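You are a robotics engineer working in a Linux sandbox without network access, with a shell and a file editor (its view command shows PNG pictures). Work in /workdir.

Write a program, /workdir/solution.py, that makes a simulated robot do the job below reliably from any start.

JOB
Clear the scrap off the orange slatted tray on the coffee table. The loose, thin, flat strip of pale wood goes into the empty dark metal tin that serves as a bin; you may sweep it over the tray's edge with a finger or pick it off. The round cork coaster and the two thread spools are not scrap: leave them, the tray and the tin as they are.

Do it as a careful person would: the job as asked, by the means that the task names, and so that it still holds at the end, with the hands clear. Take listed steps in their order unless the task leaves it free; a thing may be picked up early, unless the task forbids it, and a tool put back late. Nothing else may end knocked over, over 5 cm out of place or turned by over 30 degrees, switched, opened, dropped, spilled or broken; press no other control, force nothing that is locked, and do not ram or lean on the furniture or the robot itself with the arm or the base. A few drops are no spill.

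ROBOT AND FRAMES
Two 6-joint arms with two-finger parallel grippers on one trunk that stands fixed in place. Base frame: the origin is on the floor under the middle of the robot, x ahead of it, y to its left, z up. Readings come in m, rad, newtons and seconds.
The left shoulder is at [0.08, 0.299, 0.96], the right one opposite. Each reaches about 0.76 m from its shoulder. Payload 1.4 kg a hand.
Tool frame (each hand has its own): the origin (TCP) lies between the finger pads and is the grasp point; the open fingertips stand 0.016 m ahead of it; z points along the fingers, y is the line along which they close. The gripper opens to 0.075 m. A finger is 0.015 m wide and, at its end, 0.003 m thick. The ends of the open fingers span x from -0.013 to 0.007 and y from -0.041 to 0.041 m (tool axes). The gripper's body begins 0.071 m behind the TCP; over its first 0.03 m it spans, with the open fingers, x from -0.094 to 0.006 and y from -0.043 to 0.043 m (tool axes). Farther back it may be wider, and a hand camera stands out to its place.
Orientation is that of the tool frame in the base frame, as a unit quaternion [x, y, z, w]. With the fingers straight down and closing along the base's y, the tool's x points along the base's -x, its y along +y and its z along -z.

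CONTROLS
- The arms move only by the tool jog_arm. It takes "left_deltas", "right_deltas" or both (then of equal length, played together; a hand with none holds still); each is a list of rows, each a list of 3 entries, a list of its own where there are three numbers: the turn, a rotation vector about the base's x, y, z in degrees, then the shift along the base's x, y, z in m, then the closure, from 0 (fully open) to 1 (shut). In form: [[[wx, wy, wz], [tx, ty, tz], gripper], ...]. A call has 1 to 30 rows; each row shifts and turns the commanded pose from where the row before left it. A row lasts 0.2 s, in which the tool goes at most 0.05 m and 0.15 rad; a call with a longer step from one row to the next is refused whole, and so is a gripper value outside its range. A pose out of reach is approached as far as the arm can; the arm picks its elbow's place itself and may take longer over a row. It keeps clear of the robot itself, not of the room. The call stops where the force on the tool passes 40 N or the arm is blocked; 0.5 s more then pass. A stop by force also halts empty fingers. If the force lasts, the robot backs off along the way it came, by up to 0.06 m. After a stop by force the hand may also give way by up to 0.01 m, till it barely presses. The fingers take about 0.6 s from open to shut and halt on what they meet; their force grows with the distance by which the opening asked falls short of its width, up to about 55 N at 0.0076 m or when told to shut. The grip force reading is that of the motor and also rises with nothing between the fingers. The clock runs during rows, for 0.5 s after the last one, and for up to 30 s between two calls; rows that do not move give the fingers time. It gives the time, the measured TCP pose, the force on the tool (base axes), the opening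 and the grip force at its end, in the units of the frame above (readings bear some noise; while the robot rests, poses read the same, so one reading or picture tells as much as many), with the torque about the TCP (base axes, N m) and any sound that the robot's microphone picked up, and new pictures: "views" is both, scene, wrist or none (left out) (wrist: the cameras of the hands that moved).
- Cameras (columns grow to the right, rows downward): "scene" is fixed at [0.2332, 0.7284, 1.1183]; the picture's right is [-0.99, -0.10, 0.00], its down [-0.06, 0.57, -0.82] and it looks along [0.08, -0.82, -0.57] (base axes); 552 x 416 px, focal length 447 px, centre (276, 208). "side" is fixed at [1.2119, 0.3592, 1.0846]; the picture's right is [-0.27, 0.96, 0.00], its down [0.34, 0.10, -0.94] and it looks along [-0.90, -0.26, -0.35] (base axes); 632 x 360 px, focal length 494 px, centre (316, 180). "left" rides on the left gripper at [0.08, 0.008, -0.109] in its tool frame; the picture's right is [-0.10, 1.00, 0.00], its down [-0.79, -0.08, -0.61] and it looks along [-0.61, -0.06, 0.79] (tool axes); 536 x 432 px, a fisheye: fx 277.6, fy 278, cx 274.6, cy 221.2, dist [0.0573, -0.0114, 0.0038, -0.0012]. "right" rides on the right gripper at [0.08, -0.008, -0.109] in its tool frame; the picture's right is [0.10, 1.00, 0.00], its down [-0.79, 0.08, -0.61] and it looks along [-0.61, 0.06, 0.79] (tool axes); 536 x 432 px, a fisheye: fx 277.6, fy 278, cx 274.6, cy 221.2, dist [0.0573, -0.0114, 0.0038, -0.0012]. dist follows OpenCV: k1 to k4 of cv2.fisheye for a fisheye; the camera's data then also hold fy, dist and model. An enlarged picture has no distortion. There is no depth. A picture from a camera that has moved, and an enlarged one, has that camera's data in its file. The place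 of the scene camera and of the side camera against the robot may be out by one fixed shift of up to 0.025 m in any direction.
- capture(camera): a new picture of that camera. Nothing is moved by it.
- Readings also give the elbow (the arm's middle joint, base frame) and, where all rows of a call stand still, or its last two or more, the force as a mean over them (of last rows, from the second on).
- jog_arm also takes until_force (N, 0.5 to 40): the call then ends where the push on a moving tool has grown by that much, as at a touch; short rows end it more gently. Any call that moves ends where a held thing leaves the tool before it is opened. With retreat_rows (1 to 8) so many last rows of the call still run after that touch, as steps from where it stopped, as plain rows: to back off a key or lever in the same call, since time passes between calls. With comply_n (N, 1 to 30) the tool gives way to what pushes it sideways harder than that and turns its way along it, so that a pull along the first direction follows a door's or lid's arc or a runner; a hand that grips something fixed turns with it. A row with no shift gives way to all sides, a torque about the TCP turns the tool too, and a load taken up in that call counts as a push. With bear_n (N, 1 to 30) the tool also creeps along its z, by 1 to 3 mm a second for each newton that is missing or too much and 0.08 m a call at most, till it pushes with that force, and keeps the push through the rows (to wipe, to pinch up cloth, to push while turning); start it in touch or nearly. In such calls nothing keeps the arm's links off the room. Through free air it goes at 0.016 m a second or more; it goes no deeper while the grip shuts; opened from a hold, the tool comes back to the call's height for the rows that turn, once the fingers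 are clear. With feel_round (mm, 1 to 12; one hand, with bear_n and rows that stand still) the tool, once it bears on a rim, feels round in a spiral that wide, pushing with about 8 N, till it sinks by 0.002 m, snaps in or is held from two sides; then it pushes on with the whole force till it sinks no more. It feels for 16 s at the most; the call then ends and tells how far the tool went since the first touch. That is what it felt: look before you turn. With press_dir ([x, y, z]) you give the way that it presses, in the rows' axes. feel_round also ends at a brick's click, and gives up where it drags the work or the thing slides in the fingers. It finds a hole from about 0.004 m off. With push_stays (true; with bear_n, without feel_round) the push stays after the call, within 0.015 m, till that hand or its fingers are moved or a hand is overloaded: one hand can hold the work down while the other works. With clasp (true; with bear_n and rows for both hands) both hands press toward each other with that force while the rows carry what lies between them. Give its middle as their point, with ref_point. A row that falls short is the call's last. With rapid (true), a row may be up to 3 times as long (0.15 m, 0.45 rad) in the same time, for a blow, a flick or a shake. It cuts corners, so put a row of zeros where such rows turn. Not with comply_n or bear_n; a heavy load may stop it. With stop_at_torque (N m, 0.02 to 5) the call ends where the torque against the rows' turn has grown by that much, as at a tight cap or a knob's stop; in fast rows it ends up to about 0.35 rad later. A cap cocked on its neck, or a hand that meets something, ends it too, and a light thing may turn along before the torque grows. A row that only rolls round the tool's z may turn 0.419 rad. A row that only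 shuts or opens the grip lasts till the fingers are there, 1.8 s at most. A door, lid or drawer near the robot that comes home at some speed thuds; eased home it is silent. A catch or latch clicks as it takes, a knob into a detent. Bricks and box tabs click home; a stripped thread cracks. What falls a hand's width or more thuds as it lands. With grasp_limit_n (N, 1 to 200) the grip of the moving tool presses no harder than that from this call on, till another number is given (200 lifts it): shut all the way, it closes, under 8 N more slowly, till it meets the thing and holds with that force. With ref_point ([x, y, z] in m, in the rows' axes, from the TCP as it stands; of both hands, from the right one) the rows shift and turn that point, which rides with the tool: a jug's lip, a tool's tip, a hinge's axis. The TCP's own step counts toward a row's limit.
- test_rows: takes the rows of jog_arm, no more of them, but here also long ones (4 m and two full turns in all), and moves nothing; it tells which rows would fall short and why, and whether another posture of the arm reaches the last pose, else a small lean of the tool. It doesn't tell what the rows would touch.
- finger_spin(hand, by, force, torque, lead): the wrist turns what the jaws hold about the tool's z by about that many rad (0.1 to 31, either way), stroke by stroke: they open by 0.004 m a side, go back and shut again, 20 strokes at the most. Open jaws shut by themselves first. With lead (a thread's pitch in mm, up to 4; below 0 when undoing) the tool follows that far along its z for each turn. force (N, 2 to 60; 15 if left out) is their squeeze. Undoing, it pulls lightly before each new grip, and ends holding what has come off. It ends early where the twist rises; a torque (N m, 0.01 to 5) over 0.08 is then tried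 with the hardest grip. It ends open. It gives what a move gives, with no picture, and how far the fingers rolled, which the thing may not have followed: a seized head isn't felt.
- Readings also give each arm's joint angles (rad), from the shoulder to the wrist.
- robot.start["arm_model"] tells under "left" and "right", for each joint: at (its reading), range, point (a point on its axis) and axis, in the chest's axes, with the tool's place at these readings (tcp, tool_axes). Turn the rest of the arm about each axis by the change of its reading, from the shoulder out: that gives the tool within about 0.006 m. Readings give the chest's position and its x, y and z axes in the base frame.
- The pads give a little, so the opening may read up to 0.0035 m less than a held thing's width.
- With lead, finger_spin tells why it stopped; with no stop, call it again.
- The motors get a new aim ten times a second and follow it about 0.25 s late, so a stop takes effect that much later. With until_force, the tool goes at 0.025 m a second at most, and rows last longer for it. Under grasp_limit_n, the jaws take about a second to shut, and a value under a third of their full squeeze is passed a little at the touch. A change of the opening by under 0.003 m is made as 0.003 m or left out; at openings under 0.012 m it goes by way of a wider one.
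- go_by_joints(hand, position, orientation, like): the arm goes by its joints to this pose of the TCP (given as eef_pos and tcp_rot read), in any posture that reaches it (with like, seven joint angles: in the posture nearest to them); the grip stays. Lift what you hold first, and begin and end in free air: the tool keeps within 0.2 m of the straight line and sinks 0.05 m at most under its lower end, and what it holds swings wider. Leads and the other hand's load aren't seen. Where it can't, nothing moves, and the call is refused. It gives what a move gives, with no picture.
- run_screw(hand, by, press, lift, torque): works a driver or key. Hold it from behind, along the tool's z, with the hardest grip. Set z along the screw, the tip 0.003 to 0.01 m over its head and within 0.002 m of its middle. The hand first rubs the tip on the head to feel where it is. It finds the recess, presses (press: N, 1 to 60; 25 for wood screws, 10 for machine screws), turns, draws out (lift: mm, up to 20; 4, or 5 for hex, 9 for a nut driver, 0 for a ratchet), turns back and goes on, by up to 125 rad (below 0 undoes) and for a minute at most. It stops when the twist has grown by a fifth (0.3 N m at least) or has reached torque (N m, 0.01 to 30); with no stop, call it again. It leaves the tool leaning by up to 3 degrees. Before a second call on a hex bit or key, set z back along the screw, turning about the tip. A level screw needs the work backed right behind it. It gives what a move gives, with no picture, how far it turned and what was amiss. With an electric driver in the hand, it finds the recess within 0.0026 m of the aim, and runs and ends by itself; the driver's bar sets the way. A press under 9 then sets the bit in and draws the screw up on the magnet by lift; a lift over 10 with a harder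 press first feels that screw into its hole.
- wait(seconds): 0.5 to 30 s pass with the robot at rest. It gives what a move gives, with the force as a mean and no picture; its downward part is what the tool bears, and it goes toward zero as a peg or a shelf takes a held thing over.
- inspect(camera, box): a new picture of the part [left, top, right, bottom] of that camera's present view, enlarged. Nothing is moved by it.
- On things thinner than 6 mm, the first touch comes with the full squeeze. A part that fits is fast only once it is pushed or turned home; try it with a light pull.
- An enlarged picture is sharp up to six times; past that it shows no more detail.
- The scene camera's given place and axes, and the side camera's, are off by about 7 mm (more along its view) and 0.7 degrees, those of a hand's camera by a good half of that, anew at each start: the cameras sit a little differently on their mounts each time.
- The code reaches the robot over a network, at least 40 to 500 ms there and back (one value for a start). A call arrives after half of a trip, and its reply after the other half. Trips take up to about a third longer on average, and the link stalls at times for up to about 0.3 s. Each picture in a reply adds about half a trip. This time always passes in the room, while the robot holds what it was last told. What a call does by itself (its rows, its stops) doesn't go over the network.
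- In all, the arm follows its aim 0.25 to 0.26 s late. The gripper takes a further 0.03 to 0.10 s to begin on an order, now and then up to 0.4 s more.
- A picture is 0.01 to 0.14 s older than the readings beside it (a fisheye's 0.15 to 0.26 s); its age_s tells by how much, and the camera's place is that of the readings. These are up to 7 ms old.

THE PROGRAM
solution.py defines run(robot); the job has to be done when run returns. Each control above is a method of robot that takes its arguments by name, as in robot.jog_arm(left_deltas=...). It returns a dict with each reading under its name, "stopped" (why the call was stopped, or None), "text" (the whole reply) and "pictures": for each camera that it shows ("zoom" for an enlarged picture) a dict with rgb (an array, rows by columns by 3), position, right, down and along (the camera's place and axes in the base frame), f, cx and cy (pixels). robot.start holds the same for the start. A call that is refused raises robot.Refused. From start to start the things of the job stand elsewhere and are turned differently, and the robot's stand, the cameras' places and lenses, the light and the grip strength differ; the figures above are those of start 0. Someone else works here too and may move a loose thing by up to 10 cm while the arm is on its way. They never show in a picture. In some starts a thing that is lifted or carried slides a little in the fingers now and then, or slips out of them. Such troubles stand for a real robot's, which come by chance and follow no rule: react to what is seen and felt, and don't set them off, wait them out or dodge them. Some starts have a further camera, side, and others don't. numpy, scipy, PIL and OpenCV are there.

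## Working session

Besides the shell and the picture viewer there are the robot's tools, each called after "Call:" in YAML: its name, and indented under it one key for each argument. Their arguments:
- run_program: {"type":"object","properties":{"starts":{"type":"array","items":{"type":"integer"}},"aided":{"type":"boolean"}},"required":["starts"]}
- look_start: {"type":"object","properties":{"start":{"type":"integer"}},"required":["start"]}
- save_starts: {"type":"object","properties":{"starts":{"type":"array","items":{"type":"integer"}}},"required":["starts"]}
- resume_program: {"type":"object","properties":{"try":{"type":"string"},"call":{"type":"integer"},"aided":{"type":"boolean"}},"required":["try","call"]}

Start 0 reads:
t: 0.0
left_eef_pos: [0.3979, 0.2742, 0.8378]
left_tcp_rot: [-0.001, 1.0, 0.002, 0.002]
left_wrist_force: [-0.3, 0.4, 0.2]
left_ft_torque: [-0.03, -0.03, -0.02]
left_grip_width: 0.075
left_grip_force: 0.2
left_joint angles: [0.07, 0.534, 0.0, 1.723, 0.88, 1.576, 0.072]
left_elbow: [0.2141, 0.289, 1.1871]
right_eef_pos: [0.3221, -0.0835, 0.8998]
right_tcp_rot: [-0.002, 1.0, 0.004, 0.0]
right_wrist_force: [0.2, 0.5, 0.6]
right_ft_torque: [0.02, -0.01, 0.03]
right_grip_width: 0.075
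right_grip_force: 0.0
right_joint angles: [0.613, 0.426, 0.0, 1.627, 1.086, 1.564, 0.609]
right_elbow: [0.166, -0.2259, 1.2001]
chest position: [-0.0, -0.0, 0.9602]
chest axes: [[1.0, 0.0004, 0.0], [-0.0004, 1.0, 0.0], [0.0, 0.0, 1.0]]
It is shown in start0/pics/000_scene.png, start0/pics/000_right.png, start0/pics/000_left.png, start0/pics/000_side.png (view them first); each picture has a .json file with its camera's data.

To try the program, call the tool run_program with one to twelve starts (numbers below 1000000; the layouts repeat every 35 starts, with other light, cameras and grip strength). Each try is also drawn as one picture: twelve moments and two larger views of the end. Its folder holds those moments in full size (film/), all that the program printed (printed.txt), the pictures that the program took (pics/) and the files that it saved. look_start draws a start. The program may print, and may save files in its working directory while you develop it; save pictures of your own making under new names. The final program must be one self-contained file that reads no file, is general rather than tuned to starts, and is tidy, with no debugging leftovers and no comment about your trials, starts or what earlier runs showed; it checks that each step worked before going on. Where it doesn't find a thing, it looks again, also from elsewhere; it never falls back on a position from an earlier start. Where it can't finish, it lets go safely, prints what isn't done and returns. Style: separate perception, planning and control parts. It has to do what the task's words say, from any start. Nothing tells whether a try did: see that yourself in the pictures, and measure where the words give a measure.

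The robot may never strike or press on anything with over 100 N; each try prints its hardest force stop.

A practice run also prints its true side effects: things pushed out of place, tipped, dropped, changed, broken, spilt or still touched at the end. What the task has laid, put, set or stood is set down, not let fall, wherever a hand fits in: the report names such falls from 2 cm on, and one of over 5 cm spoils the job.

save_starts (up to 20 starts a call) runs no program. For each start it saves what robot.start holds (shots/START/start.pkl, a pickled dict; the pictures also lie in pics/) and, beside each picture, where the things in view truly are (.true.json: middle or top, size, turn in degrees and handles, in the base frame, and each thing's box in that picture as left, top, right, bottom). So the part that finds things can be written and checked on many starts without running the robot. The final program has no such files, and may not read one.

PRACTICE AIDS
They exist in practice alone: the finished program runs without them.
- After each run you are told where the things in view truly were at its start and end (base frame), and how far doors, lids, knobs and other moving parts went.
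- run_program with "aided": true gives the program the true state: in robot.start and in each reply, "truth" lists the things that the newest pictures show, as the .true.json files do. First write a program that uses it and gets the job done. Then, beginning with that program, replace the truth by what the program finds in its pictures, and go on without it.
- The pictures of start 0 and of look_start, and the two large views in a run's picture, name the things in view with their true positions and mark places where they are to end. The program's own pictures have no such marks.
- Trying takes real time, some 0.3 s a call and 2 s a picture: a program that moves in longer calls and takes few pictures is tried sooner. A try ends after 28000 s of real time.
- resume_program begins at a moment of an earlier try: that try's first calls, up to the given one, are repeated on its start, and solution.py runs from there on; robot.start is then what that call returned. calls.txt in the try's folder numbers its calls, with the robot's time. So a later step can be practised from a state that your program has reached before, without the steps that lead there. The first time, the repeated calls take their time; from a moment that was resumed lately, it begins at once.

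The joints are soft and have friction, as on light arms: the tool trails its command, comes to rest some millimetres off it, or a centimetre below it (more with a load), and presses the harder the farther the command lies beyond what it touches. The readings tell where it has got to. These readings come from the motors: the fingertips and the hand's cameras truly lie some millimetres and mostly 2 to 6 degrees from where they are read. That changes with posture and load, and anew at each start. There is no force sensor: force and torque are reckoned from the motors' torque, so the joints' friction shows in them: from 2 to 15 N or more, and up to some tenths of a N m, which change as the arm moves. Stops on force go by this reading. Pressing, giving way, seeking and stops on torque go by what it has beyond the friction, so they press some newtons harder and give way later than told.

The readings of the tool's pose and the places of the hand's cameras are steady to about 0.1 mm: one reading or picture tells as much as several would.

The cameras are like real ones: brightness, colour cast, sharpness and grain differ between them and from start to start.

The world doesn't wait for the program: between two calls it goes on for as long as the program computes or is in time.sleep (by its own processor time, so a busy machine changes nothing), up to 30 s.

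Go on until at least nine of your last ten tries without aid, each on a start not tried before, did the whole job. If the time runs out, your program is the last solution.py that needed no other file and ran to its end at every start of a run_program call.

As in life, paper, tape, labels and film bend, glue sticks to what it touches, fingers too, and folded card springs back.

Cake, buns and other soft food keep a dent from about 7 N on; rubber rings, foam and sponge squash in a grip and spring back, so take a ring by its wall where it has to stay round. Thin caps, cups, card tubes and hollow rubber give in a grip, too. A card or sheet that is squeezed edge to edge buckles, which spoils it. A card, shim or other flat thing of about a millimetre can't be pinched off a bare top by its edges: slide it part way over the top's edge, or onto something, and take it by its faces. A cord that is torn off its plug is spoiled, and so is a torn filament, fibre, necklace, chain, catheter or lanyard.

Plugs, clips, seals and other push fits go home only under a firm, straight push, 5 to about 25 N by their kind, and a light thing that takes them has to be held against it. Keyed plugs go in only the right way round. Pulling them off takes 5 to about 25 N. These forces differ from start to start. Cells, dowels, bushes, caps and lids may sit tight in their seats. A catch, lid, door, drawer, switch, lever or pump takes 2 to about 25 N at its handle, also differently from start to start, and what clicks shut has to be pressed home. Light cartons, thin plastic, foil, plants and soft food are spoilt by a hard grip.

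```bash
cd /workdir; ls -laR . | head -50; for f in start0/pics/*.json; do echo $f; cat $f; echo; done; nproc; python3 -V; pip list 2>/dev/null
```

```text
.:
total 16
drwxr-xr-x  4 agent agent 4096 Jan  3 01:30 .
drwxr-xr-x 22 root  root  4096 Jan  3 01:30 ..
drwxr-xr-x  2 agent agent 4096 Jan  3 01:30 pics
drwxr-xr-x  3 agent agent 4096 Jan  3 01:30 start0

./pics:
total 8
drwxr-xr-x 2 agent agent 4096 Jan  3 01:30 .
drwxr-xr-x 4 agent agent 4096 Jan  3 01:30 ..

./start0:
total 12
drwxr-xr-x 3 agent agent 4096 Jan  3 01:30 .
drwxr-xr-x 4 agent agent 4096 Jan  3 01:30 ..
drwxr-xr-x 2 agent agent 4096 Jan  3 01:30 pics

./start0/pics:
total 1380
drwxr-xr-x 2 agent agent   4096 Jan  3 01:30 .
drwxr-xr-x 3 agent agent   4096 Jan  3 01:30 ..
-rw-r--r-- 1 agent agent    276 Jan  1  1970 000_left.json
-rw-r--r-- 1 agent agent 364539 Jan  1  1970 000_left.png
-rw-r--r-- 1 agent agent    273 Jan  1  1970 000_right.json
-rw-r--r-- 1 agent agent 294692 Jan  1  1970 000_right.png
-rw-r--r-- 1 agent agent    198 Jan  1  1970 000_scene.json
-rw-r--r-- 1 agent agent 358374 Jan  1  1970 000_scene.png
-rw-r--r-- 1 agent agent    197 Jan  1  1970 000_side.json
-rw-r--r-- 1 agent agent 365983 Jan  1  1970 000_side.png
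start0/pics/000_left.json
{"position": [0.3177, 0.2822, 0.9481], "right": [0.0955, 0.9954, 0.0066], "down": [0.7837, -0.0793, 0.6161], "along": [0.6138, -0.0537, -0.7876], "f": 277.6, "cx": 274.6, "cy": 221.2, "fy": 278.0, "dist": [0.0573, -0.0114, 0.0038, -0.0012], "model": "fisheye", "age_s": 0.174}
start0/pics/000_right.json
{"position": [0.2427, -0.0926, 1.0096], "right": [-0.1022, 0.9947, 0.009], "down": [0.787, 0.0753, 0.6123], "along": [0.6084, 0.0696, -0.7906], "f": 277.6, "cx": 274.6, "cy": 221.2, "fy": 278.0, "dist": [0.0573, -0.0114, 0.0038, -0.0012], "model": "fisheye", "age_s": 0.24}
start0/pics/000_scene.json
{"position": [0.2332, 0.7284, 1.1183], "right": [-0.9947, -0.1027, 0.0], "down": [-0.0585, 0.5664, -0.822], "along": [0.0844, -0.8177, -0.5695], "f": 446.8, "cx": 276.0, "cy": 208.0, "age_s": 0.035}
start0/pics/000_side.json
{"position": [1.2119, 0.3592, 1.0846], "right": [-0.2728, 0.9621, 0.0], "down": [0.3411, 0.0967, -0.9351], "along": [-0.8996, -0.255, -0.3545], "f": 494.5, "cx": 316.0, "cy": 180.0, "age_s": 0.081}
2
Python 3.13.15
```

View /workdir/start0/pics/000_scene.png

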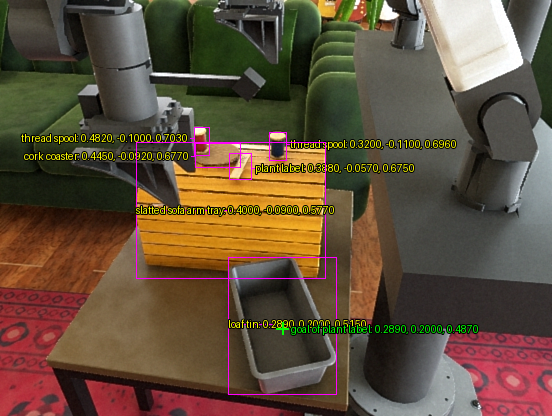

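View /workdir/start0/pics/000_right.png

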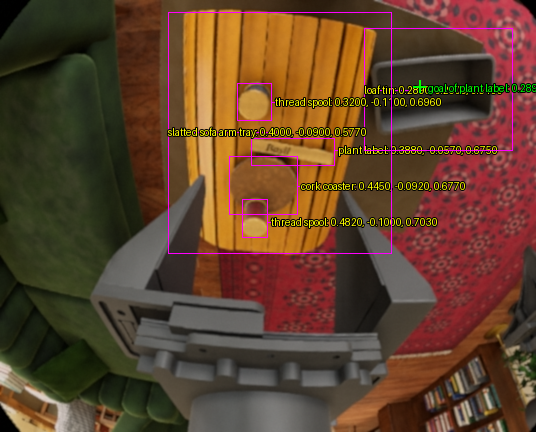

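View /workdir/start0/pics/000_left.png

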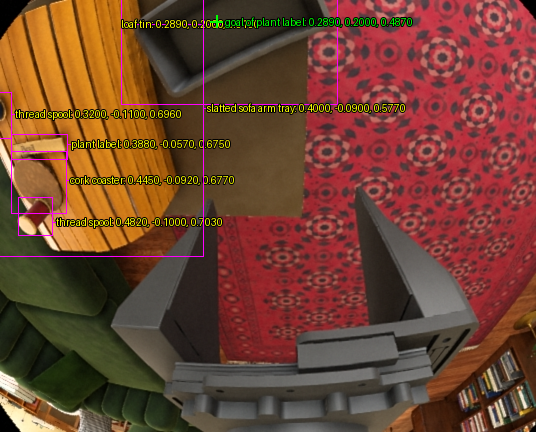

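View /workdir/start0/pics/000_side.png

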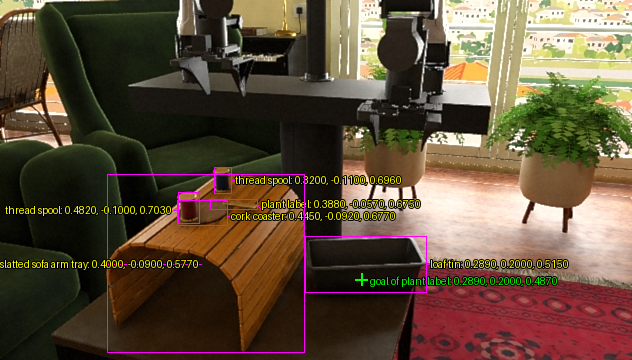

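Call:
save_starts:
  starts: [0,1,2,3,4,5,6,7,8,9,10,11,12,13,14,15,16,17,18,19]

```text
shots/0: start.pkl, pics/000_scene.true.json, pics/000_right.true.json, pics/000_left.true.json, pics/000_side.true.json
shots/1: start.pkl, pics/000_scene.true.json, pics/000_right.true.json, pics/000_left.true.json, pics/000_side.true.json
shots/2: start.pkl, pics/000_scene.true.json, pics/000_right.true.json, pics/000_left.true.json, pics/000_side.true.json
shots/3: start.pkl, pics/000_scene.true.json, pics/000_right.true.json, pics/000_left.true.json, pics/000_side.true.json
shots/4: start.pkl, pics/000_scene.true.json, pics/000_right.true.json, pics/000_left.true.json, pics/000_side.true.json
shots/5: start.pkl, pics/000_scene.true.json, pics/000_right.true.json, pics/000_left.true.json, pics/000_side.true.json
shots/6: start.pkl, pics/000_scene.true.json, pics/000_right.true.json, pics/000_left.true.json, pics/000_side.true.json
shots/7: start.pkl, pics/000_scene.true.json, pics/000_right.true.json, pics/000_left.true.json, pics/000_side.true.json
shots/8: start.pkl, pics/000_scene.true.json, pics/000_right.true.json, pics/000_left.true.json, pics/000_side.true.json
shots/9: start.pkl, pics/000_scene.true.json, pics/000_right.true.json, pics/000_left.true.json, pics/000_side.true.json
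shots/10: start.pkl, pics/000_scene.true.json, pics/000_right.true.json, pics/000_left.true.json, pics/000_side.true.json
shots/11: start.pkl, pics/000_scene.true.json, pics/000_right.true.json, pics/000_left.true.json, pics/000_side.true.json
shots/12: start.pkl, pics/000_scene.true.json, pics/000_right.true.json, pics/000_left.true.json, pics/000_side.true.json
shots/13: start.pkl, pics/000_scene.true.json, pics/000_right.true.json, pics/000_left.true.json, pics/000_side.true.json
shots/14: start.pkl, pics/000_scene.true.json, pics/000_right.true.json, pics/000_left.true.json, pics/000_side.true.json
shots/15: start.pkl, pics/000_scene.true.json, pics/000_right.true.json, pics/000_left.true.json, pics/000_side.true.json
shots/16: start.pkl, pics/000_scene.true.json, pics/000_right.true.json, pics/000_left.true.json, pics/000_side.true.json
shots/17: start.pkl, pics/000_scene.true.json, pics/000_right.true.json, pics/000_left.true.json, pics/000_side.true.json
shots/18: start.pkl, pics/000_scene.true.json, pics/000_right.true.json, pics/000_left.true.json, pics/000_side.true.json
shots/19: start.pkl, pics/000_scene.true.json, pics/000_right.true.json, pics/000_left.true.json, pics/000_side.true.json
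```

```bash
cd /workdir; ls shots/0 shots/0/pics; cat shots/0/pics/000_scene.true.json; echo; python3 -c "
import pickle
d=pickle.load(open('shots/0/start.pkl','rb'))
for k,v in d.items():
    if k=='pictures':
        for c,p in v.items(): print(c,{a:(b if a!='rgb' else b.shape) for a,b in p.items()})
    else: print(k,':',v)
"; python3 -c "import cv2,scipy,numpy;print(cv2.__version__,scipy.__version__,numpy.__version__)"; python3 -c "import matplotlib"; python3 -c "import sklearn"; python3 -c "import torch"; which gcc; free -g
```

```text
shots/0:
pics
start.pkl

shots/0/pics:
000_left.json
000_left.png
000_left.true.json
000_right.json
000_right.png
000_right.true.json
000_scene.json
000_scene.png
000_scene.true.json
000_side.json
000_side.png
000_side.true.json
{"time_s": 0.0, "things": [{"name": "plant label", "centre": [0.388, -0.057, 0.675], "size": [0.11, 0.018, 0.003], "yaw": 86.0, "tilt": 2, "foot_top_z": [0.672, 0.679], "box": [229, 153, 251, 179]}, {"name": "loaf tin", "centre": [0.289, 0.2, 0.515], "size": [0.25, 0.13, 0.07], "yaw": -70.0, "tilt": 0, "foot_top_z": [0.48, 0.55], "box": [228, 257, 336, 394]}, {"name": "thread spool", "centre": [0.32, -0.11, 0.696], "size": [0.034, 0.034, 0.048], "yaw": 90.0, "tilt": 0, "foot_top_z": [0.672, 0.72], "box": [269, 132, 286, 160]}, {"name": "thread spool", "centre": [0.482, -0.1, 0.703], "size": [0.034, 0.034, 0.048], "yaw": 90.0, "tilt": 3, "foot_top_z": [0.677, 0.728], "box": [194, 127, 209, 155]}, {"name": "cork coaster", "centre": [0.445, -0.092, 0.677], "size": [0.096, 0.096, 0.006], "yaw": 90.0, "tilt": 3, "foot_top_z": [0.671, 0.684], "box": [195, 143, 240, 167]}, {"name": "slatted sofa arm tray", "centre": [0.4, -0.09, 0.577], "size": [0.36, 0.269, 0.194], "yaw": -180.0, "tilt": 0, "foot_top_z": [0.48, 0.674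], "box": [136, 142, 325, 278]}]}
stopped : None
text : t: 0.0
left_eef_pos: [0.3979, 0.2742, 0.8378]
left_tcp_rot: [-0.001, 1.0, 0.002, 0.002]
left_wrist_force: [-0.3, 0.4, 0.2]
left_ft_torque: [-0.03, -0.03, -0.02]
left_grip_width: 0.075
left_grip_force: 0.2
left_joint angles: [0.07, 0.534, 0.0, 1.723, 0.88, 1.576, 0.072]
left_elbow: [0.2141, 0.289, 1.1871]
right_eef_pos: [0.3221, -0.0835, 0.8998]
right_tcp_rot: [-0.002, 1.0, 0.004, 0.0]
right_wrist_force: [0.2, 0.5, 0.6]
right_ft_torque: [0.02, -0.01, 0.03]
right_grip_width: 0.075
right_grip_force: 0.0
right_joint angles: [0.613, 0.426, 0.0, 1.627, 1.086, 1.564, 0.609]
right_elbow: [0.166, -0.2259, 1.2001]
chest position: [-0.0, -0.0, 0.9602]
chest axes: [[1.0, 0.0004, 0.0], [-0.0004, 1.0, 0.0], [0.0, 0.0, 1.0]]
t : 0.0
left_eef_pos : [0.3979, 0.2742, 0.8378]
left_tcp_rot : [-0.001, 1.0, 0.002, 0.002]
left_wrist_force : [-0.3, 0.4, 0.2]
left_ft_torque : [-0.03, -0.03, -0.02]
left_grip_width : 0.075
left_grip_force : 0.2
left_joint angles : [0.07, 0.534, 0.0, 1.723, 0.88, 1.576, 0.072]
left_elbow : [0.2141, 0.289, 1.1871]
right_eef_pos : [0.3221, -0.0835, 0.8998]
right_tcp_rot : [-0.002, 1.0, 0.004, 0.0]
right_wrist_force : [0.2, 0.5, 0.6]
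right_ft_torque : [0.02, -0.01, 0.03]
right_grip_width : 0.075
right_grip_force : 0.0
right_joint angles : [0.613, 0.426, 0.0, 1.627, 1.086, 1.564, 0.609]
right_elbow : [0.166, -0.2259, 1.2001]
chest position : [-0.0, -0.0, 0.9602]
chest axes : [[1.0, 0.0004, 0.0], [-0.0004, 1.0, 0.0], [0.0, 0.0, 1.0]]
scene {'position': array([0.2332, 0.7284, 1.1183]), 'right': array([-0.9947, -0.1027,  0.    ]), 'down': array([-0.0585,  0.5664, -0.822 ]), 'along': array([ 0.0844, -0.8177, -0.5695]), 'f': 446.8, 'cx': 276.0, 'cy': 208.0, 'age_s': 0.035, 'rgb': (416, 552, 3)}
right {'position': array([ 0.2427, -0.0926,  1.0096]), 'right': array([-0.1022,  0.9947,  0.009 ]), 'down': array([0.787 , 0.0753, 0.6123]), 'along': array([ 0.6084,  0.0696, -0.7906]), 'f': 277.6, 'cx': 274.6, 'cy': 221.2, 'fy': 278.0, 'dist': array([ 0.0573, -0.0114,  0.0038, -0.0012]), 'model': 'fisheye', 'age_s': 0.24, 'rgb': (432, 536, 3)}
left {'position': array([0.3177, 0.2822, 0.9481]), 'right': array([0.0955, 0.9954, 0.0066]), 'down': array([ 0.7837, -0.0793,  0.6161]), 'along': array([ 0.6138, -0.0537, -0.7876]), 'f': 277.6, 'cx': 274.6, 'cy': 221.2, 'fy': 278.0, 'dist': array([ 0.0573, -0.0114,  0.0038, -0.0012]), 'model': 'fisheye', 'age_s': 0.174, 'rgb': (432, 536, 3)}
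side {'position': array([1.2119, 0.3592, 1.0846]), 'right': array([-0.2728,  0.9621,  0.    ]), 'down': array([ 0.3411,  0.0967, -0.9351]), 'along': array([-0.8996, -0.255 , -0.3545]), 'f': 494.5, 'cx': 316.0, 'cy': 180.0, 'age_s': 0.081, 'rgb': (360, 632, 3)}
arm_model : {'left': {'at': [0.07034, 0.5339, 0.0, 1.72334, 0.87947, 1.57656, 0.07173], 'range': [[-2.58309, 3.01942], [-1.53589, 2.05949], [0.0, 0.0], [0.03491, 3.05433], [-1.53589, 1.53589], [0.03491, 3.10669], [-2.05949, 2.05949]], 'point': [[0.06, 0.3, -0.0409], [0.0799, 0.2986, 0.0], [0.0799, 0.2986, 0.0], [0.214, 0.2891, 0.2273], [0.4409, 0.2732, 0.1184], [0.4807, 0.2704, 0.0446], [0.4415, 0.2734, 0.0091]], 'axis': [[0.0, 0.0, -1.0], [0.0702, 0.9975, 0.0], [0.0, 0.0, 0.0], [0.0702, 0.9975, 0.0], [0.0702, 0.9975, 0.0], [0.9975, -0.0702, 0.0049], [-0.0053, -0.0055, 1.0]], 'slides': [False, False, False, False, False, False, False], 'tcp': [0.3982, 0.274, -0.1221], 'tool_axes': [[-1.0, -0.0015, -0.0053], [-0.0015, 1.0, 0.0055], [0.0053, 0.0055, -1.0]]}, 'right': {'at': [0.61261, 0.42586, 0.0, 1.62665, 1.0849, 1.56382, 0.60877], 'range': [[-2.58309, 3.01942], [-1.53589, 2.05949], [0.0, 0.0], [0.03491, 3.05433], [-1.53589, 1.53589], [0.03491, 3.10669], [-2.05949, 2.05949]], 'point': [[0.06, -0.3, -0.0409], [0.0763, -0.2885, 0.0], [0.0763, -0.2885, 0.0], [0.1656, -0.2258, 0.2404], [0.366, -0.0849, 0.1801], [0.3985, -0.0621, 0.1062], [0.3662, -0.0845, 0.0708]], 'axis': [[0.0, 0.0, 1.0], [-0.575, 0.8182, 0.0], [0.0, 0.0, 0.0], [-0.575, 0.8182, 0.0], [-0.575, 0.8182, 0.0], [-0.8182, -0.575, -0.004], [-0.0007, 0.008, -1.0]], 'slides': [False, False, False, False, False, False, False], 'tcp': [0.3221, -0.0836, -0.0602], 'tool_axes': [[-1.0, -0.0038, 0.0006], [-0.0038, 1.0, 0.008], [-0.0007, 0.008, -1.0]]}}
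4.12.0 1.16.1 2.3.5
               total        used        free      shared  buff/cache   available
Mem:               3           0           3           0           0           3
Swap:              0           0           0Traceback (most recent call last):
  File "<string>", line 1, in <module>
    import matplotlib
ModuleNotFoundError: No module named 'matplotlib'
Traceback (most recent call last):
  File "<string>", line 1, in <module>
    import sklearn
ModuleNotFoundError: No module named 'sklearn'
Traceback (most recent call last):
  File "<string>", line 1, in <module>
    import torch
ModuleNotFoundError: No module named 'torch'
which: no gcc in (/usr/local/sbin:/usr/local/bin:/usr/sbin:/usr/bin:/sbin:/bin)
```

Call:
save_starts:
  starts: [20,21,22,23,24,25,26,27,28,29,30,31,32,33,34]

```text
shots/20: start.pkl, pics/000_scene.true.json, pics/000_right.true.json, pics/000_left.true.json, pics/000_side.true.json
shots/21: start.pkl, pics/000_scene.true.json, pics/000_right.true.json, pics/000_left.true.json, pics/000_side.true.json
shots/22: start.pkl, pics/000_scene.true.json, pics/000_right.true.json, pics/000_left.true.json, pics/000_side.true.json
shots/23: start.pkl, pics/000_scene.true.json, pics/000_right.true.json, pics/000_left.true.json, pics/000_side.true.json
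shots/24: start.pkl, pics/000_scene.true.json, pics/000_right.true.json, pics/000_left.true.json, pics/000_side.true.json
shots/25: start.pkl, pics/000_scene.true.json, pics/000_right.true.json, pics/000_left.true.json, pics/000_side.true.json
shots/26: start.pkl, pics/000_scene.true.json, pics/000_right.true.json, pics/000_left.true.json, pics/000_side.true.json
shots/27: start.pkl, pics/000_scene.true.json, pics/000_right.true.json, pics/000_left.true.json, pics/000_side.true.json
shots/28: start.pkl, pics/000_scene.true.json, pics/000_right.true.json, pics/000_left.true.json, pics/000_side.true.json
shots/29: start.pkl, pics/000_scene.true.json, pics/000_right.true.json, pics/000_left.true.json, pics/000_side.true.json
shots/30: start.pkl, pics/000_scene.true.json, pics/000_right.true.json, pics/000_left.true.json, pics/000_side.true.json
shots/31: start.pkl, pics/000_scene.true.json, pics/000_right.true.json, pics/000_left.true.json, pics/000_side.true.json
shots/32: start.pkl, pics/000_scene.true.json, pics/000_right.true.json, pics/000_left.true.json, pics/000_side.true.json
shots/33: start.pkl, pics/000_scene.true.json, pics/000_right.true.json, pics/000_left.true.json, pics/000_side.true.json
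shots/34: start.pkl, pics/000_scene.true.json, pics/000_right.true.json, pics/000_left.true.json, pics/000_side.true.json
```

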